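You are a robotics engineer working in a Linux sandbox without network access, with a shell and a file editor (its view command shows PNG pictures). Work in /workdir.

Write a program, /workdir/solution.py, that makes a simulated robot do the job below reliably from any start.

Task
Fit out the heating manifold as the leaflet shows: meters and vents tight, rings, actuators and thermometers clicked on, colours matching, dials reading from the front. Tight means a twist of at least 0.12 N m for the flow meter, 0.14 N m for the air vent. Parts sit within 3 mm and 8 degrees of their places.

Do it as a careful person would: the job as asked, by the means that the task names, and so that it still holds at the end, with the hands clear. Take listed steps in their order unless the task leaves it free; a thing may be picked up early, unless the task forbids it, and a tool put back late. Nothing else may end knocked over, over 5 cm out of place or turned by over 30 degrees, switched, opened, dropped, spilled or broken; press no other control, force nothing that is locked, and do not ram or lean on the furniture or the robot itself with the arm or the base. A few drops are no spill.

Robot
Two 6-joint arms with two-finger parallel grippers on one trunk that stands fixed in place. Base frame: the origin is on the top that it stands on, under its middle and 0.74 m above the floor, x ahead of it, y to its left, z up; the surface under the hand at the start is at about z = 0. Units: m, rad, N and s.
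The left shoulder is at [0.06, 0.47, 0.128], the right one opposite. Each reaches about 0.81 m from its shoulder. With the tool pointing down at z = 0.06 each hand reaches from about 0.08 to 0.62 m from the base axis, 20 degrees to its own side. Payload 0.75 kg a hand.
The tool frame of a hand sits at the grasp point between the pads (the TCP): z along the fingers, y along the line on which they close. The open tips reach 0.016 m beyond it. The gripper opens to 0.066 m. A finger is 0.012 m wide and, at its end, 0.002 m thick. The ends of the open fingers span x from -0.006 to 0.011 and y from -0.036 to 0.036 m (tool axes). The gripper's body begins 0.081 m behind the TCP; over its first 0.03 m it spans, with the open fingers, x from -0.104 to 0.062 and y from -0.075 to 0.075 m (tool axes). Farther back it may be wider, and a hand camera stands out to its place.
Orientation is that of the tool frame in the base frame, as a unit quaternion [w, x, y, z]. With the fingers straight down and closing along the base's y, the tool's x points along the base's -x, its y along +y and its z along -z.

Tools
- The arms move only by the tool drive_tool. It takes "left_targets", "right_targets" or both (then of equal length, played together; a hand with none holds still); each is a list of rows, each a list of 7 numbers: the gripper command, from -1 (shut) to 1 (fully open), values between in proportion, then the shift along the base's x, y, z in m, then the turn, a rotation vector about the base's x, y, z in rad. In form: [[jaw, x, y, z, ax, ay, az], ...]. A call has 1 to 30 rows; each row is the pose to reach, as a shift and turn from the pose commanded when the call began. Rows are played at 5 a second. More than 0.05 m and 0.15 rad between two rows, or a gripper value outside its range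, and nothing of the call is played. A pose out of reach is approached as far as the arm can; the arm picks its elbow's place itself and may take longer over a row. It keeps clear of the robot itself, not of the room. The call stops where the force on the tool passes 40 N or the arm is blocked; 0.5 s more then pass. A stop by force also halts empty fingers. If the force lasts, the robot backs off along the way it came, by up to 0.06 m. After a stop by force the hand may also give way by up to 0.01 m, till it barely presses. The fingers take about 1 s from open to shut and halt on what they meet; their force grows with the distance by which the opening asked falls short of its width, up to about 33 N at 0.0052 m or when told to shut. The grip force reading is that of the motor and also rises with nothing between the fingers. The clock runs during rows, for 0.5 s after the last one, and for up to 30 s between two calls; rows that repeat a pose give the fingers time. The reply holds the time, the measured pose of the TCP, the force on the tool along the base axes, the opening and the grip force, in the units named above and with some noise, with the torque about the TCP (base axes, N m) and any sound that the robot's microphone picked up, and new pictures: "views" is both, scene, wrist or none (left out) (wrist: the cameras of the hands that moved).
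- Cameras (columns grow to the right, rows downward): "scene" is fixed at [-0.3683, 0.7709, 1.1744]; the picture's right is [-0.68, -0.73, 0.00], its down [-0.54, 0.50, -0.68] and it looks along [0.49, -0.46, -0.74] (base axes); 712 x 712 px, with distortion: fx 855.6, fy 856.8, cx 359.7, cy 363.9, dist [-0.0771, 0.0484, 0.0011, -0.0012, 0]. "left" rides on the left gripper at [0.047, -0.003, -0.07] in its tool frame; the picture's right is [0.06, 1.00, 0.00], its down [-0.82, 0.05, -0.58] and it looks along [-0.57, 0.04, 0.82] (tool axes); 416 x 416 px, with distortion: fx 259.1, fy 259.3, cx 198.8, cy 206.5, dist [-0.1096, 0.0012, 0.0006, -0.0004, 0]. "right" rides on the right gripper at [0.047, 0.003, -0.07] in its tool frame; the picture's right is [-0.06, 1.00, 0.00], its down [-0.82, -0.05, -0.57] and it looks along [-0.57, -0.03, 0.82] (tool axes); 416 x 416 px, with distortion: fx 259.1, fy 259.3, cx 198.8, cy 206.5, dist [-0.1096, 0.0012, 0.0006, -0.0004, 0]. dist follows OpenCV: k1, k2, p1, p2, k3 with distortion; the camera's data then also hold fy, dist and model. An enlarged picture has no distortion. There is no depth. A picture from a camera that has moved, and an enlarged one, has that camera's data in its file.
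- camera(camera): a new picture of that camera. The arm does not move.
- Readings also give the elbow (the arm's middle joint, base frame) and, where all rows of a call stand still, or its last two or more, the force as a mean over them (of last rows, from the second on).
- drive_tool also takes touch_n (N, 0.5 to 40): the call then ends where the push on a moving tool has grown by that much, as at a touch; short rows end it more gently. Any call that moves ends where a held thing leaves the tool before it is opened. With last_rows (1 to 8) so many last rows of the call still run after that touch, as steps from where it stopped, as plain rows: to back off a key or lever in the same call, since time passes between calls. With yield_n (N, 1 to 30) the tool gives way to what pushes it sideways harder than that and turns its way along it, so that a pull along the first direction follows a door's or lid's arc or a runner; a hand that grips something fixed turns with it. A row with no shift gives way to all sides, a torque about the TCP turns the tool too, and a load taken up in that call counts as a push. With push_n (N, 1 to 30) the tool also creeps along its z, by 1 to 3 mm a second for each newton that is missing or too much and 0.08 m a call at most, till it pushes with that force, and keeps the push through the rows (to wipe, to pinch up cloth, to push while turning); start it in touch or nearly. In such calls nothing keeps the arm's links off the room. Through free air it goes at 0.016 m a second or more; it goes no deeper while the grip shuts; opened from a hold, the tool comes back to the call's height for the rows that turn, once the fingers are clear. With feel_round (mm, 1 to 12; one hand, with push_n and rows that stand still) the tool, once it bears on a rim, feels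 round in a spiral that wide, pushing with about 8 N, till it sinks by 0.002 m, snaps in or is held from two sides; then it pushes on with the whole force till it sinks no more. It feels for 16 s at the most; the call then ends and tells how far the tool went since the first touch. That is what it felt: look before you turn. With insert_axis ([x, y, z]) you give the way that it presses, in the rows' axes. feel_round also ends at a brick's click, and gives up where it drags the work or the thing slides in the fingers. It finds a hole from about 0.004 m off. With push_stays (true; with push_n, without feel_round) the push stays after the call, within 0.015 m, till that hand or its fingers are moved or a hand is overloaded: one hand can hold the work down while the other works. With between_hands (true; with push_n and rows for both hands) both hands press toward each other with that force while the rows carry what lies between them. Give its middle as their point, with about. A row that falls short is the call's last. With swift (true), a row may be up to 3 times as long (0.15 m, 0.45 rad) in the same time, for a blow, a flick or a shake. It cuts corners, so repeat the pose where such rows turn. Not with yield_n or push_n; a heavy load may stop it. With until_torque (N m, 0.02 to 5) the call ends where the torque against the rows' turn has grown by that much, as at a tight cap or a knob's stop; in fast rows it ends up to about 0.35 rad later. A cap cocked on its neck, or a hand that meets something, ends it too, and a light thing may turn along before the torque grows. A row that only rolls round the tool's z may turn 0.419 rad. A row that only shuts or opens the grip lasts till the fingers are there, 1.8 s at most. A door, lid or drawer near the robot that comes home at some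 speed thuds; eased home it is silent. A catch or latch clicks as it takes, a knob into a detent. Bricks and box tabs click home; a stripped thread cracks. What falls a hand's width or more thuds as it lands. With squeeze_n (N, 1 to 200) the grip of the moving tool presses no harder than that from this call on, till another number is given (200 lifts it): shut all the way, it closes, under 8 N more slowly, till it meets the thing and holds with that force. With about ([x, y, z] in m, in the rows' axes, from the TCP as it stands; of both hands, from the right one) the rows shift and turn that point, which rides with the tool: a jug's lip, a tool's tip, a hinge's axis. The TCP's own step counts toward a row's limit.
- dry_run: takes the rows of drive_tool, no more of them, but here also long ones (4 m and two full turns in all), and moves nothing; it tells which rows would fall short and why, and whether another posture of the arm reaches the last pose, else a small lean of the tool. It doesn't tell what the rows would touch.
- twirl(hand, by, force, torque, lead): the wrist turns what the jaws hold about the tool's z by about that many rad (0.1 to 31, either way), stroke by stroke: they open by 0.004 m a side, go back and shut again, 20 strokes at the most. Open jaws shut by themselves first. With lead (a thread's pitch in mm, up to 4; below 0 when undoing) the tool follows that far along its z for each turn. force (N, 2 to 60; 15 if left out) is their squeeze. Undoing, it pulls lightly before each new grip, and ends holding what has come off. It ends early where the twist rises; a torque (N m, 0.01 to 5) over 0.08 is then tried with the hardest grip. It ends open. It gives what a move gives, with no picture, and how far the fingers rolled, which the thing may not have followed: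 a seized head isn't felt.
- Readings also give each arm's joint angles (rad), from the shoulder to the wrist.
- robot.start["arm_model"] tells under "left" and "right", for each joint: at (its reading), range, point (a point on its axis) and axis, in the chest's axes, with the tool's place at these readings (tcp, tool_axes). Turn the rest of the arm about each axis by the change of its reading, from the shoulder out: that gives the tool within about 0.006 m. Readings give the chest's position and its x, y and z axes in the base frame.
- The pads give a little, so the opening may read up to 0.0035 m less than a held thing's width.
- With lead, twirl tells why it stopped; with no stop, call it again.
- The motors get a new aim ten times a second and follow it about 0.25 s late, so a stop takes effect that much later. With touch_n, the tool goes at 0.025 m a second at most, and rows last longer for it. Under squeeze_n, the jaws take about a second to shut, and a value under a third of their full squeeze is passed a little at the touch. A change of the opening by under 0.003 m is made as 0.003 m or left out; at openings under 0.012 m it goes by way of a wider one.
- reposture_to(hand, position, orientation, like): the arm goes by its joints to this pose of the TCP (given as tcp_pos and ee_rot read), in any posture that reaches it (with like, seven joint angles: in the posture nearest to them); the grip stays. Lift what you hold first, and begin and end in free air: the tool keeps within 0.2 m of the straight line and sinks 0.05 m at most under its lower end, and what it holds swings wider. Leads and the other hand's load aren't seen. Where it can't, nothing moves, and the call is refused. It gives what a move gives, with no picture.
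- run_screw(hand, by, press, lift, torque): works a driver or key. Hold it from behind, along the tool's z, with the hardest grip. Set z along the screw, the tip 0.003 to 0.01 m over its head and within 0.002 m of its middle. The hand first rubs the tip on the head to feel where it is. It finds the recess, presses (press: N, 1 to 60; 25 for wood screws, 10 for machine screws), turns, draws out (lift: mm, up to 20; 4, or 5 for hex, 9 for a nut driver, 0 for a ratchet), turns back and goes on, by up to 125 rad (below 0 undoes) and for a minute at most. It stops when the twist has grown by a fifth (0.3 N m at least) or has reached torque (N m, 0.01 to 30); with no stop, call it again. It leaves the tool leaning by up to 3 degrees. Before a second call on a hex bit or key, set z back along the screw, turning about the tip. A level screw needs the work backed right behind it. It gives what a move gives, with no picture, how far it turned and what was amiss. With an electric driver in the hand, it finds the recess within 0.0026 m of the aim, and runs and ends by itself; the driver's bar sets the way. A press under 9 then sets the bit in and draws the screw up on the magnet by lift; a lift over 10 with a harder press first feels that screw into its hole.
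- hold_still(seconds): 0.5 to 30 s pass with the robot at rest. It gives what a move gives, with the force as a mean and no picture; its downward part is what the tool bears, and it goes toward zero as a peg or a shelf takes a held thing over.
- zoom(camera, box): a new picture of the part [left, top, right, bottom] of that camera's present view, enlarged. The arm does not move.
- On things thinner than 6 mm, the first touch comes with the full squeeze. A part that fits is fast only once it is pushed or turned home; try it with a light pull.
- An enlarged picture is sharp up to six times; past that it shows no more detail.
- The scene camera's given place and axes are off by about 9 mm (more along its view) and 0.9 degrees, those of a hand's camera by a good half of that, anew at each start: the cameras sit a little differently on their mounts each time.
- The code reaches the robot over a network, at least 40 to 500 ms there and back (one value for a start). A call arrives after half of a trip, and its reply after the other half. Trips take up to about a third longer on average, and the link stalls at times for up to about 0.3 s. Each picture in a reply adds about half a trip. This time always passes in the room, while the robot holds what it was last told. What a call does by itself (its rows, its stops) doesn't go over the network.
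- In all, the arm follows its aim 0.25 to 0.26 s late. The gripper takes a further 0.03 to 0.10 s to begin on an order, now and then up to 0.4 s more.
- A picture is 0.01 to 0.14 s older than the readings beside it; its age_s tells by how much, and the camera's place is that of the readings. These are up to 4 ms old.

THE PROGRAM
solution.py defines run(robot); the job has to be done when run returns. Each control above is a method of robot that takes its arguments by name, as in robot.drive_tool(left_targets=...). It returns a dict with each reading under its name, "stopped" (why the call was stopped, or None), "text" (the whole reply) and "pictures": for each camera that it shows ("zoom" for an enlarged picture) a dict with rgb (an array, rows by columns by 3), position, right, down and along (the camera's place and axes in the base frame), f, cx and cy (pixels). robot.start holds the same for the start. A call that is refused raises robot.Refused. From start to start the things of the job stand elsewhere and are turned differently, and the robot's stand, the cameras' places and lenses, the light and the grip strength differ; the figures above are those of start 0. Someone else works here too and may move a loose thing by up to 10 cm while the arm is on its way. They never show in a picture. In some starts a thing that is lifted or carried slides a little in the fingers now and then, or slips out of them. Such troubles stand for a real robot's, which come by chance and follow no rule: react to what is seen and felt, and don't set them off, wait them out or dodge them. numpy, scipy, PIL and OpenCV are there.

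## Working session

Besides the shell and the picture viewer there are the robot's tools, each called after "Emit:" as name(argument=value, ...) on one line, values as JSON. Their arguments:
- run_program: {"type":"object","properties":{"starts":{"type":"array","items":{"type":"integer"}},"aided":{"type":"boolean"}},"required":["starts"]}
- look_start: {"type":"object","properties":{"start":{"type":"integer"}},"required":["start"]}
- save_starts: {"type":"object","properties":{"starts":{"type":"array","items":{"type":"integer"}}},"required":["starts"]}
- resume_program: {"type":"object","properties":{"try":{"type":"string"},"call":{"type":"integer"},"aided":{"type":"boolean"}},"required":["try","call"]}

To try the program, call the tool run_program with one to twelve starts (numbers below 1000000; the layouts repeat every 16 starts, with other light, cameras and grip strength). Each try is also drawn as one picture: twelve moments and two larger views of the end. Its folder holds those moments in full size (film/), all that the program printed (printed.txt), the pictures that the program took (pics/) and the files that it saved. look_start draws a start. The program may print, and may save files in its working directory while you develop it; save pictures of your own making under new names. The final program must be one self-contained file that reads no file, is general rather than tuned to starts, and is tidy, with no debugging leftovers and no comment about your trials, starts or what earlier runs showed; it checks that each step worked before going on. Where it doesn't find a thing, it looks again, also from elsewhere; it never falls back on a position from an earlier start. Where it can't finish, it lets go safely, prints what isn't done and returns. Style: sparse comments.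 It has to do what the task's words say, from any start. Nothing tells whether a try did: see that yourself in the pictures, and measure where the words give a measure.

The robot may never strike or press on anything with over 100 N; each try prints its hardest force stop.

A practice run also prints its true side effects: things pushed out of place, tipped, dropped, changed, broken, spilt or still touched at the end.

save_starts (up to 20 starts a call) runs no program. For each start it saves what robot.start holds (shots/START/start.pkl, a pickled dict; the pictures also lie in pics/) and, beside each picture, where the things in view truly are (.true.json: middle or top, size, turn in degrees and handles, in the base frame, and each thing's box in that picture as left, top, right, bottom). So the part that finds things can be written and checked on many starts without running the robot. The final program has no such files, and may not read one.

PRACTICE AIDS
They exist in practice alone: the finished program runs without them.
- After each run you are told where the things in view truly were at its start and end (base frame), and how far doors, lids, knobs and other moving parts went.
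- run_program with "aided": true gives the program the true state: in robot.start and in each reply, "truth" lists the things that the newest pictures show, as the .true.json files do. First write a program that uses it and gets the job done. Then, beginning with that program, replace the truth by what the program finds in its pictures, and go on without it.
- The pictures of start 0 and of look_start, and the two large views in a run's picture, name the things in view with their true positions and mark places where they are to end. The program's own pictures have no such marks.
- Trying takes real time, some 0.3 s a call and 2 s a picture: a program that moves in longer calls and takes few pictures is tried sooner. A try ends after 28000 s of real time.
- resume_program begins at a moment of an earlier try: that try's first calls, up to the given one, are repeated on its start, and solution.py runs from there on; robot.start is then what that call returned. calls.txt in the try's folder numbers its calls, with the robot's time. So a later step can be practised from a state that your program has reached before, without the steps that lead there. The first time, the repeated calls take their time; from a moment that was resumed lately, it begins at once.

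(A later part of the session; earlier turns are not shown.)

```bash
cd /workdir; dev/lg 047_start1297 1560 1838 | grep -v permits | cut -c1-170; cat dev/pics.py
```

```text
[1560 1974s] HEARD snap
[1560 1974s]    bear 30 miss [-0.7  0.2  0.9] F [-5.  -7.1 28.9] origin z 61.6
[1561 1977s]    bear 0 miss [ 0.2 -0.1  0.1] F [3.3 6.1 3.5] origin z 61.7
[1565 1980s]    site True 62.5 90/0.78 
[1565 1980s] -- fasten
[1565 1980s] done adapter ring for green
[1565 1980s] ===== adapter ring for orange real 2082
[1565 1980s] -- fetch
[1565 1980s] choose adapter ring@[ 207.5 -308.8   -0.7] tilt 0 R [ 210.  -308.2   18.8] yaw 15 tilt 0 q [ 0.75 -0.13  2.5   0.06  0.79  0.48] cost 1.2
[1571 1990s]    shut 33.8
[1572 1991s] -- deliver
[1574 1995s]    hold ['249/0.80', '251/0.81'] change [ 0.1  0.1 -0.2 -0.   0.  -0. ] slant -0.3 w 33.8 
[1574 1995s]    insert [258.7 -63.4  62. ] R [260.6 -61.7  81.1] yaw 45 tilt 0 q [1.06 0.41 1.49 0.06 1.25 0.28]
[1579 2002s]    bear 3 miss [-0.7  0.   0.4] F [-0.5  0.1  1.2] origin z 65.4
[1581 2004s]    bear 4 miss [-0.3  0.1 -1.2] F [1.1 2.1 3.3] origin z 62.8
[1582 2005s]    bear 12 miss [0.2 0.  1.7] F [ 0.3 -0.2 15.9] origin z 62.4
[1583 2006s] HEARD snap
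[1583 2006s]    bear 22 miss [0.4 0.2 1.5] F [ 1.   3.8 24.1] origin z 61.9
[1584 2008s]    bear 0 miss [ 0.1 -0.1  0.1] F [ 2.5  6.1 -0.2] origin z 62.0
[1587 2011s]    site True 62.8 128/0.98 
[1587 2011s] -- fasten
[1587 2011s] done adapter ring for orange
[1587 2011s] ===== adapter ring for purple real 2112
[1587 2011s] -- fetch
[1587 2011s] choose adapter ring@[ 297.4 -330.1   -0.7] tilt 0 R [ 298.  -327.7   18.8] yaw 75 tilt 0 q [ 0.49  0.04  2.29  0.06  0.83 -0.82] cost 1.2
[1591 2015s]    lose adapter ring@[296.9  19.   21.6] tilt 90
[1591 2015s]    gone adapter ring@[296.9  19.   21.6] tilt 90 view 1591
[1597 2023s]    shut 33.6
[1598 2024s] -- deliver
[1601 2028s]    hold ['258/0.83', '263/0.86'] change [ 0.2  0.1 -0.1  0.  -0.  -0. ] slant -0.1 w 33.6 
[1601 2028s]    insert [ 258.4 -118.4   62. ] R [ 259.3 -115.4   81.5] yaw 75 tilt 0 q [ 1.    0.26  1.71  0.06  1.18 -0.3 ]
[1607 2036s]    bear 3 miss [-0.6  0.3 -1.6] F [1.2 0.7 2.8] origin z 63.4
[1609 2038s]    bear 4 miss [-0.4 -0.1 -1.6] F [ 0.1 -0.9  2.3] origin z 62.4
[1610 2039s]    bear 12 miss [0.1 0.2 1.8] F [ 1.3  0.3 17.4] origin z 62.2
[1611 2040s]    bear 22 miss [-0.   0.4  1.8] F [ 0.7  2.3 26.5] origin z 62.0
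[1612 2042s] HEARD snap
[1612 2042s]    bear 30 miss [-0.   0.7  0.6] F [ 0.7  3.9 31.1] origin z 60.6
[1613 2044s]    bear 0 miss [ 0.  -0.1  0. ] F [1.9 2.9 0.7] origin z 60.6
[1616 2046s]    site True 62.6 104/0.81 
[1616 2046s] -- fasten
[1616 2046s] done adapter ring for purple
[1616 2046s] ===== green actuator on its valve real 2145
[1616 2046s] -- fetch
[1616 2046s] choose green actuator@[ 340.9 -290.9   21.2] tilt 90 R [ 380.7 -290.2   29.8] yaw 181 tilt 40 q [ 0.36  0.68  1.38  0.28  1.77 -2.84] cost 12.8
[1621 2061s]    shut 40.9
[1622 2062s] -- deliver
[1625 2072s]    hold ['296/0.90', '299/0.91'] change [-0.6  0.2  0.3  0.  -0.  -0. ] slant 49.9 w 40.9 
[1625 2072s]    set down [ 440. -420.    0.] R [ 448.3 -420.2   39.6] yaw 360 tilt 50 q [0.08 0.93 0.96 0.13 2.15 0.09]
[1628 2076s]    bear 2 miss [-0.3  0.7  0.8] F [-6.8  0.5  5.8] origin z 0.8
[1629 2077s]    bear 0 miss [-0.  0. -0.] F [ 1.   0.4 -0.1] origin z 0.8
[1632 2080s] -- fetch
[1632 2080s] choose green actuator@[ 439.6 -419.5    0.5] tilt 0 R [ 442.1 -419.5   45. ] yaw 0 tilt 0 q [0.11 0.3  1.81 0.06 1.05 0.11] cost 0.1
[1637 2088s]    shut 40.8
[1638 2089s] -- deliver
[1640 2094s]    hold ['254/0.82', '269/0.86'] change [-0.1  0.2 -0.1 -0.  -0.  -0. ] slant 0.3 w 40.8 
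[1640 2094s]    insert [259.   -8.4  66. ] R [261.2  -8.6 109.7] yaw 0 tilt 0 q [1.11 0.56 1.14 0.06 1.46 1.11]
[1646 2102s]    bear 3 miss [ 0.1 -0.7  0.4] F [-1.9 -3.5 -0.1] origin z 68.4
[1647 2103s]    bear 12 miss [ 0.  -0.   0.7] F [-0.6 -0.4 10.5] origin z 67.1
[1648 2105s] HEARD snap
[1648 2105s]    bear 22 miss [-0.2  0.8  0.9] F [ 2.2  7.5 22.9] origin z 66.0
[1649 2107s]    bear 0 miss [ 0.3 -0.2  0.1] F [-1.5 -1.9 -8.4] origin z 66.1
[1652 2109s]    site True 65.8 207/0.98 
[1652 2109s] -- fasten
[1652 2109s] done green actuator on its valve
[1652 2109s] ===== orange actuator on its valve real 2208
[1652 2109s] -- fetch
[1653 2109s] choose orange actuator@[ 211.7 -428.     0.2] tilt 0 R [ 214.1 -427.3   44.7] yaw 15 tilt 0 q [ 0.22 -0.39  2.63  0.06  0.93 -0.05] cost 0.0
[1660 2120s]    shut 40.8
[1661 2121s] -- deliver
[1664 2125s]    hold ['257/0.83', '282/0.90'] change [-0.2  0.2 -0.4 -0.  -0.   0. ] slant 0.3 w 40.8 
[1664 2125s]    insert [258.7 -63.4  66. ] R [259.8 -61.8 109.6] yaw 60 tilt 0 q [1.07 0.39 1.42 0.05 1.35 0.02]
[1670 2133s]    bear 3 miss [-0.2  0.1 -0.3] F [3.  4.6 9.4] origin z 67.7
[1671 2134s] HEARD snap
[1671 2134s]    bear 12 miss [ 0.  -0.1  0.6] F [ 1.1  2.7 16.5] origin z 66.3
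[1672 2136s]    bear 0 miss [ 0.1 -0.1  0.1] F [-3.6 -4.3 -5.8] origin z 66.4
[1676 2138s]    site True 66.5 211/0.97 
[1676 2138s] -- fasten
[1676 2138s] done orange actuator on its valve
[1676 2138s] ===== purple actuator on its valve real 2240
[1676 2138s] -- fetch
[1676 2138s] choose purple actuator@[ 320.8 -408.     0.3] tilt 0 R [ 323.2 -407.3   44.8] yaw 15 tilt 0 q [ 0.2  -0.03  2.27  0.06  0.92 -0.06] cost 0.0
[1682 2149s]    shut 40.4
[1683 2150s] -- deliver
[1685 2154s]    hold ['274/0.88', '279/0.90'] change [ 0.3  0.2 -0.1 -0.  -0.   0. ] slant 0.1 w 40.4 
[1685 2154s]    insert [ 258.4 -118.4   66. ] R [ 259.5 -117.   109.2] yaw 60 tilt 0 q [ 1.    0.23  1.66  0.06  1.26 -0.04]
[1688 2159s]    bear 3 miss [-0.2  0.4 -0.3] F [-0.1  0.2  5.9] origin z 67.7
[1689 2160s]    bear 12 miss [-0.2 -0.2  1.5] F [ 1.5  2.5 17.8] origin z 67.2
[1690 2161s] HEARD snap
[1690 2161s]    bear 22 miss [-0.2 -0.3  1.1] F [ 1.1  4.3 28.1] origin z 66.3
[1691 2163s]    bear 0 miss [-0.  -0.1  0.1] F [-0.2 -1.   0.8] origin z 66.4
[1694 2166s]    site True 66.2 199/0.90 
[1694 2166s] -- fasten
[1694 2166s] done purple actuator on its valve
[1694 2166s] ===== red thermometer on the supply bar real 2267
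[1694 2166s] -- fetch
[1694 2166s] choose red thermometer@[331.6 285.8   7. ] tilt 0 L [332.3 283.4  47.5] yaw 285 tilt 0 q [ 0.6   0.12  2.07 -0.03  0.96 -0.68] cost 0.8
[1698 2177s]    dial 0.0
[1701 2182s]    shut 37.4
[1702 2184s] -- deliver
[1704 2186s]    dial 0.0
[1704 2186s]    hold ['379/0.90', '393/0.92'] change [ 0.5 -0.1 -0.2 -0.  -0.   0. ] slant 0.3 w 37.4 
[1704 2186s]    lose adapter ring@[362.6  -4.   75.6] tilt 90
[1704 2186s]    gone adapter ring@[362.6  -4.   75.6] tilt 90 view 1704
[1704 2186s]    insert [344.6 103.6  61.4] L [345.5 100.9 101.7] yaw 286 tilt 0 q [ 0.91  0.45  1.36 -0.04  1.34 -0.35]
[1708 2192s]    bear 3 miss [-0.   0.1  1.4] F [1.4 0.8 6.9] origin z 75.4
[1709 2194s]    bear 12 miss [ 0.2  0.1 -4.9] F [ 2.8 -3.  10.6] origin z 68.5
[1710 2195s] HEARD snap
[1710 2195s]    bear 22 miss [ 0.2  0.  -5.5] F [-0.4  1.5 17.9] origin z 61.0
[1711 2197s]    bear 0 miss [-0. -0.  0.] F [ 0.7 -1.8 -0.5] origin z 61.0
[1715 2200s]    dial 1.0
[1715 2200s]    site True 61.4 309/0.90 
[1715 2200s] -- fasten
[1715 2200s] done red thermometer on the supply bar
[1715 2200s] ===== blue thermometer on the return bar real 2297
[1715 2200s] -- fetch
[1715 2200s] choose blue thermometer@[330.4 232.5   7.1] tilt 0 L [331.6 230.3  47.6] yaw 300 tilt 0 q [ 0.72  0.21  1.94 -0.03  1.   -0.3 ] cost 0.7
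[1717 2204s]    dial 0.0
[1720 2209s]    shut 37.2
[1721 2210s] -- deliver
[1723 2213s]    dial 0.0
[1723 2213s]    hold ['403/0.90', '409/0.91'] change [ 0.4 -0.1  0.2 -0.  -0.   0. ] slant -0.0 w 37.2 
[1723 2213s]    insert [259.6 104.1  61.4] L [261.2 101.7 101.3] yaw 300 tilt 0 q [ 1.06  0.29  1.62 -0.03  1.24  0.05]
[1729 2221s]    bear 3 miss [0.5 0.2 1.6] F [ 0.4 -0.7  7.7] origin z 75.6
[1730 2222s]    bear 12 miss [ 0.2 -0.4 -4.8] F [-0.4  0.1  8.7] origin z 68.8
[1731 2223s]    bear 22 miss [ 0.3 -0.2 -3.4] F [ 2.8 -1.7 20.3] origin z 63.4
[1732 2225s] HEARD snap
[1732 2225s]    bear 30 miss [ 0.3 -0.1 -0.5] F [ 4.5 -5.3 34.3] origin z 60.9
[1733 2227s]    bear 0 miss [0.  0.1 0. ] F [-1.2  1.5 -2.9] origin z 60.9
[1736 2229s]    found adapter ring@[259.   47.9  64.1] tilt 0 view 1736 range 0.15
[1736 2229s]    dial 0.0
[1736 2229s]    site True 60.9 326/0.96 
[1736 2229s] -- fasten
[1736 2229s] done blue thermometer on the return bar
[1736 2229s] ===== adapter ring for yellow real 2328
[1736 2229s] -- fetch
[1736 2229s] -- fasten
[1744 2239s]    bear 15 miss [-0.2  0.1  1.5] F [ 0.4 -0.9 23.4] 
[1745 2241s]    bear 28 miss [-0.2  0.1  2. ] F [-0.1  2.6 30.6] 
[1746 2242s] STOPPED: stopped in row 3 (left hand): the force on the tool passed its limit at 41 N (the readings are from after the stop); the commanded pose is now 
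[1746 2242s]    bear 34 miss [-0.1  0.2  2. ] F [ 1.  -1.3  2.4] 
[1747 2244s]    bear 39 miss [-0.2  0.2  2.1] F [ 1.4 -1.5 35. ] 
[1748 2246s] STOPPED: stopped in row 3 (left hand): the force on the tool passed its limit at 43 N (the readings are from after the stop); the commanded pose is now 
[1748 2246s]    bear 44 miss [-0.2  0.2  2. ] F [ 1.1 -1.4  2.8] 
[1749 2247s]    bear 0 miss [ 0.3 -0.5  1.2] F [ 1.5 -2.6 -3. ] 
[1752 2249s]    site True 63.0 124/0.91 
[1752 2249s] PRINT Trying again after: the adapter ring for yellow did not click
[1752 2249s] MISHAP w 47.3 L [263.3  42.2 119. ] yaw 285 tilt 1 q [ 1.12  0.44  1.32 -0.04  1.37 -0.15]
[1753 2251s]    bear 0 miss [-0.7 -0.3  0.5] F [ 1.3 -1.3 -1.7] 
[1755 2254s] -- fasten
[1763 2266s]    bear 15 miss [0.  0.2 2. ] F [-0.7  1.6 18.5] 
[1764 2268s]    bear 28 miss [-0.1  0.2  2. ] F [ 0.2  1.9 30.6] 
[1765 2269s]    bear 34 miss [-0.1  0.2  2. ] F [ 1.3 -1.7 39.4] 
[1766 2270s] STOPPED: stopped in row 3 (left hand): the force on the tool passed its limit at 41 N (the readings are from after the stop); the commanded pose is now 
[1766 2270s]    bear 39 miss [0.  0.3 2. ] F [ 1.1 -2.8  2.2] 
[1767 2273s]    bear 44 miss [-0.1  0.3  2. ] F [ 2.7 -3.6 39.8] 
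[1768 2276s]    bear 0 miss [ 0.  -0.9  1.2] F [ 1.3 -1.4 -4.2] 
[1771 2278s]    site True 63.3 120/0.92 
[1771 2278s] PRINT Trying again after: the adapter ring for yellow did not click
[1771 2278s] MISHAP w 47.3 L [262.   46.2 117.8] yaw 60 tilt 1 q [ 1.12  0.42  1.35 -0.03  1.35  2.2 ]
[1772 2280s]    bear 0 miss [ 1.2 -0.6  0.7] F [ 0.9 -4.4 -0.4] 
[1774 2282s] -- fasten
[1780 2290s]    bear 15 miss [-0.2  0.1  1.9] F [ 0.4  1.5 21.4] 
[1781 2291s]    bear 28 miss [-0.2  0.1  2. ] F [ 3.8 -5.  37.5] 
[1782 2292s] STOPPED: stopped in row 3 (left hand): the force on the tool passed its limit at 41 N (the readings are from after the stop); the commanded pose is now 
[1782 2292s]    bear 34 miss [-0.7  1.1  2.3] F [-2.4  5.7 -1.4] 
[1783 2295s]    bear 39 miss [-0.4  0.3  1.9] F [ 0.2  2.6 33.7] 
[1784 2296s] STOPPED: stopped in row 3 (left hand): the force on the tool passed its limit at 43 N (the readings are from after the stop); the commanded pose is now 
[1784 2296s]    bear 44 miss [-0.8  1.4  2.2] F [-2.4  5.6 -2. ] 
[1785 2297s]    bear 0 miss [ 0.4 -1.5  0.8] F [ 1.3 -2.1 -3.4] 
[1789 2300s]    site True 64.6 137/0.93 
[1789 2300s] PRINT Trying again after: the adapter ring for yellow did not click
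[1789 2300s] MISHAP w 47.3 L [260.5  46.2 119.3] yaw 105 tilt 1 q [ 1.12  0.42  1.36 -0.03  1.35  2.99]
[1790 2301s]    bear 0 miss [ 0.6 -0.8  0.1] F [ 3.3 -5.8  0.5] 
[1792 2304s] -- fasten
[1801 2319s]    bear 15 miss [-0.3  0.4  1.1] F [-0.6  2.3 16.8] 
[1802 2320s]    bear 28 miss [-0.2  0.4  2. ] F [-0.2  1.3 31.4] 
[1803 2322s] STOPPED: stopped in row 3 (left hand): the force on the tool passed its limit at 44 N (the readings are from after the stop); the commanded pose is now 
[1803 2322s]    bear 34 miss [-0.1  0.4  2. ] F [-0.3 -1.6  1.6] 
[1804 2324s] STOPPED: stopped in row 10 (left hand): the force on the tool passed its limit at 40 N (the readings are from after the stop); the commanded pose is now
[1804 2324s]    bear 39 miss [-0.1  0.4  2. ] F [ 0.  -1.3  1.8] 
[1805 2327s] STOPPED: stopped in row 11 (left hand): the force on the tool passed its limit at 42 N (the readings are from after the stop); the commanded pose is now
[1805 2327s]    bear 44 miss [-0.2  0.5  2. ] F [ 0.  -0.8  2.4] 
[1806 2328s]    bear 0 miss [-0.4 -0.6  0.7] F [ 2.1 -3.2 -3.6] 
[1810 2331s]    site True 62.8 110/0.81 
[1810 2331s] done adapter ring for yellow
[1810 2331s] ===== yellow actuator on its valve real 2411
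[1810 2331s] -- fetch
[1810 2331s] choose yellow actuator@[ 114.9 -295.5   -0.1] tilt 0 R [ 116.2 -293.4   44.4] yaw 60 tilt 0 q [ 1.15 -0.36  2.59  0.06  0.92  0.1 ] cost 0.4
[1819 2348s]    shut 40.5
[1820 2349s] -- deliver
[1823 2355s]    hold ['305/0.98', '303/0.97'] change [ 0.1  0.  -0.1  0.   0.   0. ] slant 0.0 w 40.5 
[1823 2355s]    insert [259.3  46.6  66. ] R [260.3  44.8 109.3] yaw 300 tilt 0 q [1.16 0.79 0.72 0.06 1.64 2.21]
[1829 2363s]    bear 3 miss [-0.1 -0.1 -0.3] F [0.7 1.1 6. ] origin z 67.7
[1830 2364s]    bear 12 miss [-0.1 -0.1  1.8] F [-3.1 -6.9 13.7] origin z 67.5
[1831 2366s]    bear 22 miss [-0.3  0.   1.8] F [ 1.9  6.7 26.5] origin z 67.3
[1832 2367s] HEARD snap
[1832 2367s]    bear 30 miss [-0.5 -0.1  1. ] F [ -5.2 -10.3  27.1] origin z 66.3
[1833 2370s]    bear 0 miss [ 0.5 -0.2  0.2] F [ 6.3 13.3  5.6] origin z 66.4
[1837 2373s]    site True 66.0 206/0.97 
[1837 2373s] -- fasten
[1837 2373s] done yellow actuator on its valve
import sys,glob,cv2,numpy as np
# pics.py run first last step
run=sys.argv[1]; a,b,st=map(int,sys.argv[2:5]); size=int(sys.argv[5]) if len(sys.argv)>5 else 260
fs=sorted(glob.glob(f'/workdir/runs/{run}/pics/*.png'),key=lambda f:int(f.split('/')[-1].split('_')[0]))
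fs=[f for f in fs if a<=int(f.split('/')[-1].split('_')[0])<=b][::st]; ims=[]
for f in fs:
    im=cv2.resize(cv2.imread(f),(size,size),interpolation=cv2.INTER_AREA); cv2.putText(im,f.split('/')[-1][:-4],(5,15),0,0.5,(0,255,255),1); ims.append(im)
c=1600//size
while len(ims)%c: ims.append(np.zeros_like(ims[0]))
cv2.imwrite('/workdir/v/a.png',np.vstack([np.hstack(ims[i:i+c]) for i in range(0,len(ims),c)])); print(len(fs))
```

```bash
cd /workdir; export OMP_NUM_THREADS=1 OPENBLAS_NUM_THREADS=1; sed -n 110,256p src/a_geom.py; python dev/pics.py 047_start1297 916 945 1 400
```

```text
    def on_level(self, uv, z):
        d = self.rays(uv)
        return self.pose.p + d * ((z - self.pose.p[2]) / np.minimum(d[..., 2], -1e-3))[..., None]

    def inside(self, uv, margin=0):
        return np.all((uv >= margin) & (uv <= self.size - 1 - margin), -1)

    def free(self, uv, margin=2):
        ij = np.clip(np.round(uv).astype(int), 0, self.size - 1)
        return self.inside(uv, margin) & ~self.blocked[ij[..., 1], ij[..., 0]]

    def sample(self, uv, image=None):
        image = self.image if image is None else image
        flat = uv.reshape(-1, 2)
        at = [flat[:, 1], flat[:, 0]]
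        planes = [ndimage.map_coordinates(image[..., k], at, order=1, mode="nearest")
                  for k in range(image.shape[2])]
        return np.stack(planes, -1).reshape(uv.shape[:-1] + (-1,))


# ---------------------------------------------------------------- solids

class Lathe:
    """A turned solid; its profile is a chain of (radius, height) in mm."""

    def __init__(self, stuff, profile, at=(0, 0)):
        self.stuff = STUFF.index(stuff)
        self.profile = np.array(profile, float) * MM
        self.at = np.array([at[0], at[1], 0]) * MM
        low, high = self.profile[:, 1].min(), self.profile[:, 1].max()
        self.middle = self.at + EZ * (low + high) / 2
        self.girth, self.half = self.profile[:, 0].max(), (high - low) / 2
        self.radius = np.hypot(self.girth, self.half)
        self.corners = np.array([(*xy, z) for r, z in self.profile for xy in polygon(r, 8, self.at[:2])])

    def distance(self, points):
        off = points - self.middle
        return np.maximum(np.hypot(off[:, 0], off[:, 1]) - self.girth, np.abs(off[:, 2]) - self.half)

    def cast(self, eye, d):
        o = eye - self.at
        best = np.full(len(d), np.inf)
        dd, od, oo = d[:, 0] ** 2 + d[:, 1] ** 2, d[:, :2] @ o[:2], o[:2] @ o[:2]
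        for (r0, z0), (r1, z1) in zip(self.profile, self.profile[1:]):
            if abs(z1 - z0) < 1e-9:
                t = (z0 - o[2]) / d[:, 2]
                rr = oo + t * (2 * od + t * dd)
                best = np.where((t > 0) & (t < best) & ((rr - r0 * r0) * (rr - r1 * r1) <= 0), t, best)
                continue
            k = (r1 - r0) / (z1 - z0)
            r = r0 + k * (o[2] - z0)
            a, b = dd - (k * d[:, 2]) ** 2, od - r * k * d[:, 2]
            root = np.sqrt(b * b - a * (oo - r * r))
            for t in ((-b - root) / a, (-b + root) / a):
                z = o[2] + t * d[:, 2]
                best = np.where((t > 0) & (t < best) & ((z - z0) * (z - z1) <= 0), t, best)
        return best

    def curves(self, eye, spacing):
        for r, z in self.profile:
            if r > 0:
                a = np.linspace(0, 2 * np.pi, int(2 * np.pi * r / spacing) + 6, endpoint=False)
                c, s = np.cos(a), np.sin(a)
                yield self.at + np.c_[r * c, r * s, z + 0 * a], np.c_[-s, c, 0 * a]
        o = eye - self.at
        for (r0, z0), (r1, z1) in zip(self.profile, self.profile[1:]):
            if abs(z1 - z0) > 1.5 * spacing:
                cos = (r0 + (r1 - r0) / (z1 - z0) * (o[2] - z0)) / max(np.hypot(o[0], o[1]), 1e-9)
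                if abs(cos) < 1:
                    for a in np.arctan2(o[1], o[0]) + np.array([-1, 1]) * np.arccos(cos):
                        out = np.array([np.cos(a), np.sin(a), 0])
                        yield segment(self.at + r0 * out + z0 * EZ, self.at + r1 * out + z1 * EZ, spacing)


class Hull:
    """The convex hull of some corners (mm); without edges it only hides other things."""

    def __init__(self, stuff, corners, edges=True):
        self.stuff = STUFF.index(stuff)
        self.corners = np.array(corners, float) * MM
        hull = ConvexHull(self.corners)
        self.planes = np.unique(hull.equations.round(9), axis=0)
        self.edges = sorted({tuple(np.sort(np.delete(hull.simplices[a], k)))
                             for a, around in enumerate(hull.neighbors) for k, b in enumerate(around)
                             if edges and hull.equations[a, :3] @ hull.equations[b, :3] < 0.9999})
        self.middle = self.corners.mean(0)
        self.radius = np.linalg.norm(self.corners - self.middle, axis=1).max()

    def distance(self, points):
        return (self.planes[:, :3] @ points.T + self.planes[:, 3:]).max(0)

    def cast(self, eye, d):
        rate = d @ self.planes[:, :3].T
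        t = -(self.planes[:, :3] @ eye + self.planes[:, 3]) / rate
        enter, leave = np.where(rate < 0, t, -np.inf).max(1), np.where(rate > 0, t, np.inf).min(1)
        return np.where((enter <= leave) & (enter > 0), enter, np.inf)

    def curves(self, eye, spacing):
        for a, b in self.edges:
            if norm(self.corners[a] - self.corners[b]) > spacing:
                yield segment(self.corners[a], self.corners[b], spacing)


def segment(a, b, spacing):
    n = int(norm(b - a) / spacing + 0.37) + 1
    return a + np.outer((np.arange(n) + 0.5) / n, b - a), np.tile(unit(b - a), (n, 1))


def prism(stuff, outline, low, high, edges=True, order=(0, 1, 2)):
    corners = np.array([(a, b, z) for a, b in outline for z in (low, high)])
    return Hull(stuff, corners[:, order], edges)


def box(stuff, x0, x1, y0, y1, z0, z1, edges=True):
    return prism(stuff, [(x0, y0), (x1, y0), (x1, y1), (x0, y1)], z0, z1, edges)


def polygon(radius, sides, at=(0, 0), phase=0.0):
    a = phase + 2 * np.pi * np.arange(sides) / sides
    return np.c_[np.cos(a), np.sin(a)] * radius + at


def skin(solid, spacing):
    """Points all over a convex solid."""
    weights = np.array([(a, b, 16 - a - b) for a in range(17) for b in range(17 - a)]) / 16
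    points = (weights @ solid.corners[ConvexHull(solid.corners).simplices]).reshape(-1, 3)
    return np.r_[solid.corners, points[np.unique(np.round(points / spacing), axis=0, return_index=True)[1]]]


def cast(bodies, eye, rays):
    """Distance to the first surface along each ray, its stuff and its body (-1: the table)."""
    with np.errstate(all="ignore"):
        depth = np.full(len(rays), 9.0)
        stuff = np.full(len(rays), STUFF.index("wood"))
        owner = np.full(len(rays), -1)
        for index, (solids, pose) in enumerate(bodies):
            o, d = pose.inv()(eye), rays @ pose.R
            for solid in solids:
                to = solid.middle - o
                near = np.flatnonzero((d @ to) ** 2 >= to @ to - solid.radius ** 2)
                if len(near):
                    t = solid.cast(o, d[near])
                    first = t < depth[near]
                    near = near[first]
                    depth[near], stuff[near], owner[near] = t[first], solid.stuff, index
    return depth, stuff, owner
6
```

```bash
cd /workdir; cat src/b_fit.py; cat src/c_models.py
```

```text
# ---------------------------------------------------------------- fitting solids to pictures

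# Each stuff's colour in shade and in light, and the scatter of its log red/green and green/blue.
COLOURS = {
    "wood": ((66, 42, 26), (150, 112, 84), 0.045, 0.06),
    "tray": ((57, 35, 14), (179, 137, 88), 0.04, 0.07),
    "plate": ((90, 84, 75), (215, 207, 198), 0.035, 0.05),
    "steel": ((75, 65, 54), (205, 199, 194), 0.04, 0.06),
    "brass": ((67, 41, 11), (222, 193, 118), 0.05, 0.14),
    "bronze": ((45, 23, 2), (175, 134, 56), 0.06, 0.17),
    "black": ((8, 5, 2), (54, 48, 41), 0.09, 0.12),
    "grey": ((42, 36, 31), (145, 136, 128), 0.04, 0.05),
    "white": ((88, 74, 60), (220, 212, 205), 0.04, 0.05),
    "dial": ((167, 157, 149), (245, 236, 234), 0.05, 0.05),
    "glass": ((56, 43, 38), (148, 118, 104), 0.15, 0.07),
    "red": ((62, 8, 4), (190, 65, 57), 0.22, 0.12),
    "wine": ((22, 0, 0), (75, 11, 9), 0.23, 0.06),
    "blue": ((21, 29, 49), (92, 125, 174), 0.17, 0.12),
    "yellow": ((110, 87, 22), (235, 210, 85), 0.05, 0.15),
    "green": ((28, 62, 26), (94, 140, 93), 0.13, 0.08),
    "orange": ((130, 62, 24), (220, 142, 85), 0.08, 0.13),
    "purple": ((58, 35, 72), (134, 100, 156), 0.07, 0.12),
}
STUFF = list(COLOURS)


def features(rgb):
    log = np.log(np.asarray(rgb, np.float32) + 10)
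    return np.stack([log.mean(-1), log[..., 0] - log[..., 1], log[..., 1] - log[..., 2]], -1)


SHADE, LIGHT = (features([row[k] for row in COLOURS.values()]) for k in (0, 1))
MEAN, TREND = (LIGHT + SHADE) / 2, (LIGHT - SHADE) / 3
SCATTER = np.array([(0, *row[2:]) for row in COLOURS.values()], np.float32)
SPREAD = np.hypot(TREND, SCATTER)
UNKNOWN = 2.0


def balanced(image):
    """The features of a picture without its colour cast, going by the table's wood."""
    image, wood = cv2.GaussianBlur(image, (0, 0), 0.7), np.array([108, 76, 53], np.float32)
    some, gain = image[::4, ::4].reshape(-1, 3), 1
    for window in ((1.0, 0.16, 0.22), (0.7, 0.08, 0.12)):
        near = some[np.all(np.abs(features(some * gain) - features(wood)) < window, -1)]
        if len(near) > 200:
            shift = np.median(np.log(wood / near), 0)
            gain = np.exp(shift - 0.4 * shift.mean())
    return features(image * gain)


class Patch:
    """The colours at some pixels, set against what the known bodies would show there."""

    def __init__(self, view, bodies, uv, area=1.0):
        u, v = np.clip(np.round(uv).astype(int), 0, view.size - 1).T
        self.eye, self.rays, self.seen, self.area = view.pose.p, view.rays(uv), view.free(uv, 0), area
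        self.depth, self.stuff, self.owner = cast(bodies, self.eye, self.rays)
        off = view.tones[v, u][:, None] - MEAN
        light = off[..., 0] / TREND[:, 0]
        oddness = light ** 2 + sum(((off[..., k] - light * TREND[:, k]) / SCATTER[:, k]) ** 2 for k in (1, 2))
        self.misfit = np.minimum(oddness / 2 + np.log(TREND[:, 0] * SCATTER[:, 1:].prod(1)), UNKNOWN)

    def gain(self, body):
        """How much better a body explains the colours: in all, for each pixel, and the share of it in sight."""
        depth, stuff, owner = cast([body], self.eye, self.rays)
        shown = np.flatnonzero((owner == 0) & (depth < self.depth) & self.seen)
        total = np.clip(self.misfit[shown, self.stuff[shown]] - self.misfit[shown, stuff[shown]], -3, 3).sum()
        return total * self.area, total / max(len(shown), 1), len(shown) / max(np.sum(owner == 0), 1)


def patch_around(view, bodies, point, radius, steps=40):
    reach = np.linspace(-1, 1, steps) * 1.25 * radius * view.f[0] / max((point - view.pose.p) @ view.pose.axis, 0.03)
    grid = np.stack(np.meshgrid(reach, reach), -1).reshape(-1, 2)
    return Patch(view, bodies, view.project(point) + grid, (reach[1] - reach[0]) ** 2)


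class Outline:
    """The points where the chosen bodies show a clean edge between two stuffs."""

    def __init__(self, view, bodies, chosen, step=3.0, gap=2.0, margin=3):
        eye = view.pose.p
        points, tangents, source = [], [], []
        for k in chosen:
            solids, pose = bodies[k]
            local = pose.inv()(eye)
            for solid in solids:
                spacing = step * norm(local - solid.middle) / view.f[0]
                for p, t in solid.curves(local, spacing):
                    points.append(pose(p))
                    tangents.append(t @ pose.R.T)
                    source.append(np.full(len(p), k))
        points, tangents, source = map(np.concatenate, (points, tangents, source))
        uv = view.project(points)
        along = view.project(points + 1e-5 * tangents) - uv
        length = np.linalg.norm(along, axis=1)
        normal = np.c_[along[:, 1], -along[:, 0]] / np.maximum(length, 1e-12)[:, None]
        ahead = (points - eye) @ view.pose.axis > 0.5 * np.linalg.norm(points - eye, axis=1)
        keep = np.flatnonzero(ahead & (length > 1e-9) & (view.free(uv, margin) if margin > 0
                                                         else view.inside(uv, margin)))

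        def both_sides(width):
            probes = np.r_[uv[keep] - width * normal[keep], uv[keep] + width * normal[keep]]
            return [a.reshape(2, -1) for a in cast(bodies, eye, view.rays(probes))]

        depth, stuff, _ = both_sides(0.08)
        miss = np.abs(depth.min(0) - np.linalg.norm(points[keep] - eye, axis=1))
        good = (stuff[0] != stuff[1]) & (miss < 0.002 + 0.01 * depth.min(0))
        keep, stuff = keep[good], stuff[:, good]
        change = MEAN[stuff[1]] - MEAN[stuff[0]]
        weight = change / (SPREAD[stuff[0]] ** 2 + SPREAD[stuff[1]] ** 2)
        contrast = np.sum(weight * change, 1)
        good = (both_sides(gap)[1] == stuff).all(0) & (contrast > 3)
        keep = keep[good]
        self.points, self.normal, self.source = points[keep], normal[keep], source[keep]
        self.stuff = stuff[:, good]
        self.weight = weight[good] / contrast[good, None]

    def __len__(self):
        return len(self.points)

    def measure(self, view, uv, reach):
        """How far along its normal each edge lies in the picture, and how strong it is (1: as expected)."""
        s = np.arange(-int(2 * reach) - 5, int(2 * reach) + 6) / 2
        rgb = view.sample(uv[:, None] + s[None, :, None] * self.normal[:, None])
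        level = ndimage.gaussian_filter1d(np.einsum("nsk,nk->ns", features(rgb), self.weight), 1.0, axis=1)
        rise = level[:, 8:-2] - level[:, 2:-8]
        best = (np.minimum(rise, 0.9) + 0.1 * rise - 0.2 * (s[5:-5] / reach) ** 2).argmax(1)
        row = np.arange(len(best))
        window = rgb[row[:, None], best[:, None] + np.arange(11)]
        before = window[:, :2].mean(1)
        change = window[:, -2:].mean(1) - before
        share = np.einsum("nsk,nk->ns", window - before[:, None], change)
        share = np.clip(share / np.maximum((change ** 2).sum(1), 1)[:, None], 0, 1)
        return s[best + 5] + (0.5 - share[:, 1:-1].mean(1)) * 4.5, rise[row, best]


class Fit:
    """Moves some bodies together, about a pivot, until their outline lies on the picture's edges.

    freedom has one row (shift, turn) for each way in which they may move, one sigma long.
    """

    def __init__(self, view, bodies, chosen, pivot, freedom, step=3.0):
        self.view, self.bodies, self.chosen, self.step = view, bodies, list(chosen), step
        self.pivot, self.freedom = np.array(pivot, float), np.array(freedom, float)
        self.x = np.zeros(len(self.freedom))
        self.covariance = np.eye(len(self.x))
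        self.count, self.share = 0, 0.0

    def motion(self, x=None):
        twist = (self.x if x is None else x) @ self.freedom
        R = rot(twist[3:])
        return Pose(self.pivot + twist[:3] - R @ self.pivot, R)

    def outline(self, step, **options):
        move = self.motion()
        bodies = [(solids, move * pose if k in self.chosen else pose)
                  for k, (solids, pose) in enumerate(self.bodies)]
        edges = Outline(self.view, bodies, self.chosen, step, **options)
        edges.rest = move.inv()(edges.points)
        return edges

    def flow(self, edges):
        uv = self.view.project(self.motion()(edges.rest))
        return uv, np.stack([(self.view.project(self.motion(self.x + 1e-4 * e)(edges.rest)) - uv) / 1e-4
                             for e in np.eye(len(self.x))], -1)

    def search(self, widths=(7, 4), tries=2500):
        """Random search through the freedom, for a start that is many pixels off."""
        rng = np.random.default_rng(0)
        edges = self.outline(self.step * 1.5, margin=-15)
        if len(edges) < 8:
            return self
        some = rng.permutation(len(edges))[:260]
        uv, flow = (a[some] for a in self.flow(edges))
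        normal, weight = edges.normal[some], edges.weight[some].astype(np.float32)
        metric = np.einsum("nik,nil->kl", flow, flow) / len(uv)
        trials = rng.normal(size=(tries, len(self.x))) * 1.3 - self.x
        trials[0] = 0
        size = self.view.size
        for width in widths:
            blurred = features(cv2.GaussianBlur(self.view.image, (0, 0), width / 2.5))
            jitter = np.linalg.cholesky(np.linalg.inv(metric * len(self.x) / width ** 2 + 4 * np.eye(len(self.x))))
            for _ in range(2):
                at = uv + np.einsum("nik,tk->tni", flow, trials)
                rise, seen = 0, True
                for side in (-1, 1):
                    ij = np.round(at + side * 0.55 * width * normal).astype(np.int32)
                    u, v = np.clip(ij[..., 0], 0, size[0] - 1), np.clip(ij[..., 1], 0, size[1] - 1)
                    seen = seen & (u == ij[..., 0]) & (v == ij[..., 1]) & ~self.view.blocked[v, u]
                    rise = rise + side * np.einsum("tnk,nk->tn", blurred[v, u], weight)
                score = np.where(seen, np.clip(rise, -0.6, 0.6), 0.08).mean(1)
                score -= 0.004 * np.sum((trials + self.x) ** 2, 1)
                top = trials[np.argsort(-score)[:20]]
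                children = np.repeat(top, max(tries // 80, 4), 0)
                trials = np.r_[top, children + rng.normal(size=children.shape) @ jitter.T * 0.8]
        self.x = self.x + top[0]
        return self

    def refine(self, reaches=(4, 2.5, 1.5)):
        edges = None
        for reach in reaches:
            if edges is None or drift > 0.7:
                edges, drift = self.outline(self.step), 0.0
            self.count, self.share = 0, 0.0
            if len(edges) < 8:
                return self
            uv, flow = self.flow(edges)
            offset, strength = edges.measure(self.view, uv, reach)
            slope = np.einsum("nik,ni->nk", flow, edges.normal)
            trust = np.clip((strength - 0.15) / 0.25, 0, 1)
            change = np.zeros(len(self.x))
            for k in range(8):
                scale = max(reach * 0.7 ** k, 0.3 * reach, 0.55)
                weight = trust / (1 + ((offset - slope @ change) / scale) ** 2) ** 2 / 0.8 ** 2
                normal = slope.T @ (slope * weight[:, None]) + np.eye(len(self.x))
                change = np.linalg.solve(normal, slope.T @ (weight * offset) - self.x)
            self.x = self.x + change
            drift += np.abs(slope @ change).mean()
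            self.edges, self.covariance = edges, np.linalg.inv(normal)
            self.hits = (strength > 0.22) & (np.abs(offset - slope @ change) < 0.9)
            self.count, self.share = int(self.hits.sum()), float(self.hits.mean())
        return self


def freedom(shift, turn=(0, 0, 0), frame=None):
    """Rows of a Fit's freedom from the sigmas along and about the axes of a frame."""
    frame = np.eye(3) if frame is None else frame
    sigmas = np.r_[np.broadcast_to(shift, 3), np.broadcast_to(turn, 3)]
    return (np.kron(np.eye(2), frame.T) * sigmas[:, None])[sigmas > 0]


# ---------------------------------------------------------------- the things (sizes in mm)

ROW = 42.5
STATIONS = (82.5, 27.5, -27.5, -82.5)
WELL_Y, VENT_Y = 140, -138
PITCH = 2 * MM
ROOMS = ("yellow", "green", "orange", "purple")


def manifold_solids(rooms=ROOMS):
    """Origin on the table between the bars; x towards the supply bar, y towards the ball valves."""
    solids = [box("plate", -97.5, 77.5, -179.8, 210.2, 0, 4)]
    for y, colour in zip(STATIONS, rooms):
        solids += [
            box(colour, -94.3, -76.6, y - 22.9, y + 22.9, 4, 4.2),
            Lathe("brass", [(12.1, 58), (12.1, 69.3), (11.3, 70.1), (0, 70.1)], (ROW, y)),
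            prism("brass", polygon(16.3, 6, (-ROW, y)), 58, 61),
            Lathe("brass", [(12.9, 61), (12.9, 72.3), (11.4, 73.8), (5, 73.8), (5, 78), (1.5, 79),
                            (1.5, 84), (0, 84)], (-ROW, y))]
        solids += [prism("brass", polygon(10.2, 6, (x, y)), 8.5, 25) for x in (-ROW, ROW)]
    for x, colour in ((-ROW, "blue"), (ROW, "red")):
        section = [(x + a * u, 41.5 + b * v) for a in (-1, 1) for b in (-1, 1)
                   for u, v in ((17.5, 14.5), (15.5, 16.5))]
        solids += [
            prism("steel", section, -159, 164, False, (0, 2, 1)),
            Lathe("brass", [(11.4, 58), (11.4, 69.2), (10.6, 70), (0, 70)], (x, VENT_Y)),
            Lathe("brass", [(8.6, 58), (8.6, 81.8), (8, 82.4), (0, 82.4)], (x, WELL_Y)),
            box(colour, x - 19.3, x + 19.3, 181.6, 192.9, 65.5, 70.9),
            prism("brass", polygon(14.2, 6, (x, 42.3)), -167.7, -159, order=(0, 2, 1)),
            prism("brass", polygon(14.6, 8, (x, 42.3)), 164, 204.8, order=(0, 2, 1))]
        solids += [box("black", x - 19.3, x + 19.3, y - 7, y + 7, 4, 25) for y in (-111.2, 113)]
    return solids


TRAY = [box("tray", -55, 55, -105, 105, 0, 28)]
TRAY_TOP = 28 * MM
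SLOTS = [np.array([x, 53 * (k - 1.5), 0]) * MM for x in (-30, 30) for k in range(4)]
EASEL = [prism("plate", [(0, 2), (3, 1), (151, 257), (148, 258)], -213, 213, order=(0, 2, 1)),
         box("plate", 0, 192, -213, 213, 0, 2)]
EASEL_BULK = [prism("black", [(-3, 0), (148, 260), (195, 0)], -215, 215, False, (0, 2, 1))]
TRUNK = [prism("black", polygon(56, 12), 0, 90, False), prism("black", polygon(30, 8), 90, 900, False)]
ARM_BASE = [prism("black", polygon(108, 8, phase=np.pi / 8), 0, 14, False),
            prism("black", polygon(68, 12), 14, 175, False)]


class Kind:
    """A sort of part, upright on its origin.

    grip is the height of the fingertips and width their distance. Its marks are the stuffs by which it is
    spotted, with their heights. stem is how deep it stands in the tray, and tilts are the ways in which
    it can rest on the table. rim, entered and seat are the heights of its origin on the manifold where it
    meets its place, where it stops sliding in, and where it ends. A push fit is pressed with the fingers
    at the distance press.
    """

    def __init__(self, name, solids, count, marks, tilts, height, grip, width, rim, entered, seat, stem=0, press=0):
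        self.name, self.solids, self.count, self.tilts = name, solids, count, np.radians(tilts)
        self.marks = [(STUFF.index(stuff), z * MM) for stuff, z in marks.items()]
        self.height, self.grip, self.width = height * MM, grip * MM, width * MM
        self.rim, self.entered, self.seat = rim * MM, entered * MM, seat * MM
        self.stem, self.press = stem * MM, press * MM
        self.threaded, self.dial = bool(stem and not press), bool(stem and press)
        self.corners = np.concatenate([solid.corners for solid in solids])
        self.radius = np.hypot(self.height, self.width) / 2
        self.side = self.tilts[self.tilts > 0][0]
        self.top = self.corners[np.hypot(*self.corners[:, :2].T) > self.press / 2, 2].max()

    def resting(self, R, level=0.0):
        """The height of its origin when it rests on a level, turned that way."""
        return level - (self.corners @ R[2]).min()


def hoop(outer, inner, bore, radius, low, high):
    return [Lathe(outer, [(bore, low), (radius, low), (radius, high), (bore, high)]),
            Lathe(inner, [(bore, high), (bore, low)])]


METER = Kind("flow meter", [
    Lathe("bronze", [(0, 0), (7.5, 0), (7.5, 10)]),
    Lathe("black", [(7.5, 10), (12.3, 10), (12.3, 23.8), (7.05, 23.8)]),
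    Lathe("glass", [(7.05, 23.8), (7.05, 62), (5, 64), (0, 64)])],
    4, {"black": 19}, (0, 94), height=64, grip=14, width=25, rim=70, entered=66, seat=60, stem=10)
VENT = Kind("air vent", [
    Lathe("bronze", [(0, 0), (7, 0), (7, 10), (11.3, 10), (11.3, 15.4), (13.6, 15.9), (13.9, 49.5), (13.3, 50.5),
                     (4.1, 50.5)]),
    Lathe("black", [(4.1, 50.5), (4.1, 58), (0, 58)])],
    2, {"bronze": 36}, (0, 90), height=58, grip=30, width=28, rim=70, entered=64, seat=60, stem=10)
COLLAR = Kind("lock collar", hoop("red", "wine", 7.8, 12.2, 0.7, 11.5),
              4, {"red": 8}, (0, 90), height=12, grip=3, width=25, rim=124, entered=84, seat=84)
RING = Kind("adapter ring", hoop("grey", "black", 13.7, 17.6, 0.7, 11),
            4, {"grey": 9}, (0, 90), height=12, grip=3, width=35, rim=74, entered=64, seat=62, press=29)
ACTUATORS = {colour: Kind(colour + " actuator", [
    Lathe("white", [(7, 8), (18.5, 8), (18.5, 0), (21, 0), (21, 42)]), Lathe("grey", [(7, 8), (0, 8)]),
    Lathe(colour, [(21, 42), (21, 46.6), (17.5, 50), (8, 50)]), Lathe("white", [(8, 50), (8, 51.6), (0, 51.6)])],
    1, {colour: 47, "white": 14}, (0, 90, 180), height=52, grip=28, width=42, rim=74, entered=68, seat=66, press=24)
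    for colour in ROOMS}
THERMOMETERS = {colour: Kind(colour + " thermometer", [
    Lathe("steel", [(0, 0), (3, 0), (3, 21)]), Lathe("dial", [(17.3, 33.8), (0, 33.8)]),
    Lathe(colour, [(3, 21), (19.4, 21), (19.4, 32.8), (18.4, 33.8), (17.3, 33.8)])],
    1, {colour: 28}, (52, 90, 180), height=34, grip=24, width=39, rim=82.4, entered=74, seat=61.4, stem=21, press=32)
    for colour in ("red", "blue")}
KINDS = [METER, VENT, COLLAR, RING, *ACTUATORS.values(), *THERMOMETERS.values()]


def dial_print():
    """The print on a dial at ten pixels to the mm, with the top of its scale up."""
    def at(radius, degrees):
        return np.round(180 + 10 * radius * (rot(EZ * np.radians(degrees)) @ -EY)[:2]).astype(int)

    face, font = np.zeros((360, 360), np.uint8), cv2.FONT_HERSHEY_SIMPLEX
    for degrees in range(-120, 121, 15):
        cv2.line(face, at(14.3 if degrees % 60 else 13.2, degrees), at(16.3, degrees), 255, 4)
    for text, degrees, size in [(str(40 + d // 3), d, 1.4) for d in range(-120, 121, 60)] + [("'C", 180, 2.2)]:
        width, height = cv2.getTextSize(text, font, size, 1)[0]
        cv2.putText(face, text, at(9.5, degrees) + (-width // 2, height // 2), font, size, 255, int(3 * size))
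    cv2.line(face, at(0, 0), at(15, -60), 255, 7)
    return cv2.GaussianBlur(face.astype(np.float32), (0, 0), 4)


DIAL_PRINT = dial_print()


def finger_solids(side):
    """One finger in the tool's axes, measured from its tip's inner face."""
    tip = [(8.7, 0, 16.9), (-1.5, 0, 16.8), (-27.4, 7.15, -55), (18.5, 6.4, -36), (18.9, 24.5, -36),
           (-20.6, 24.5, -36)]
    knuckle = [(x, y, z) for y in (5, 34) for x, z in ((19, -35), (27, -42), (31, -54), (31, -75), (-30, -75),
                                                        (-29, -55))]
    return [Hull("black", np.array(tip) * (1, side, 1)), Hull("black", np.array(knuckle) * (1, side, 1), False)]


TIP = 16.5 * MM
FINGERS = {side: finger_solids(side) for side in (-1, 1)}
FINGER_SKIN = np.concatenate([skin(solid, spacing * MM) for solid, spacing in zip(
    FINGERS[1] + [box("black", -4, 10.5, 0, 3, 8, 16.5)], (9, 12, 6))])
PALM_SKIN = np.concatenate([skin(box("black", -104, 62, -75, 75, -86, -81), 13 * MM),
                            skin(box("black", -104, 62, -75, 75, -150, -110), 45 * MM),
                            skin(box("black", 30, 62, -20, 20, -81, -62), 14 * MM)])


def hand_skin(opening):
    finger = FINGER_SKIN + EY * opening / 2
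    return np.r_[finger, finger * (1, -1, 1), PALM_SKIN]
```

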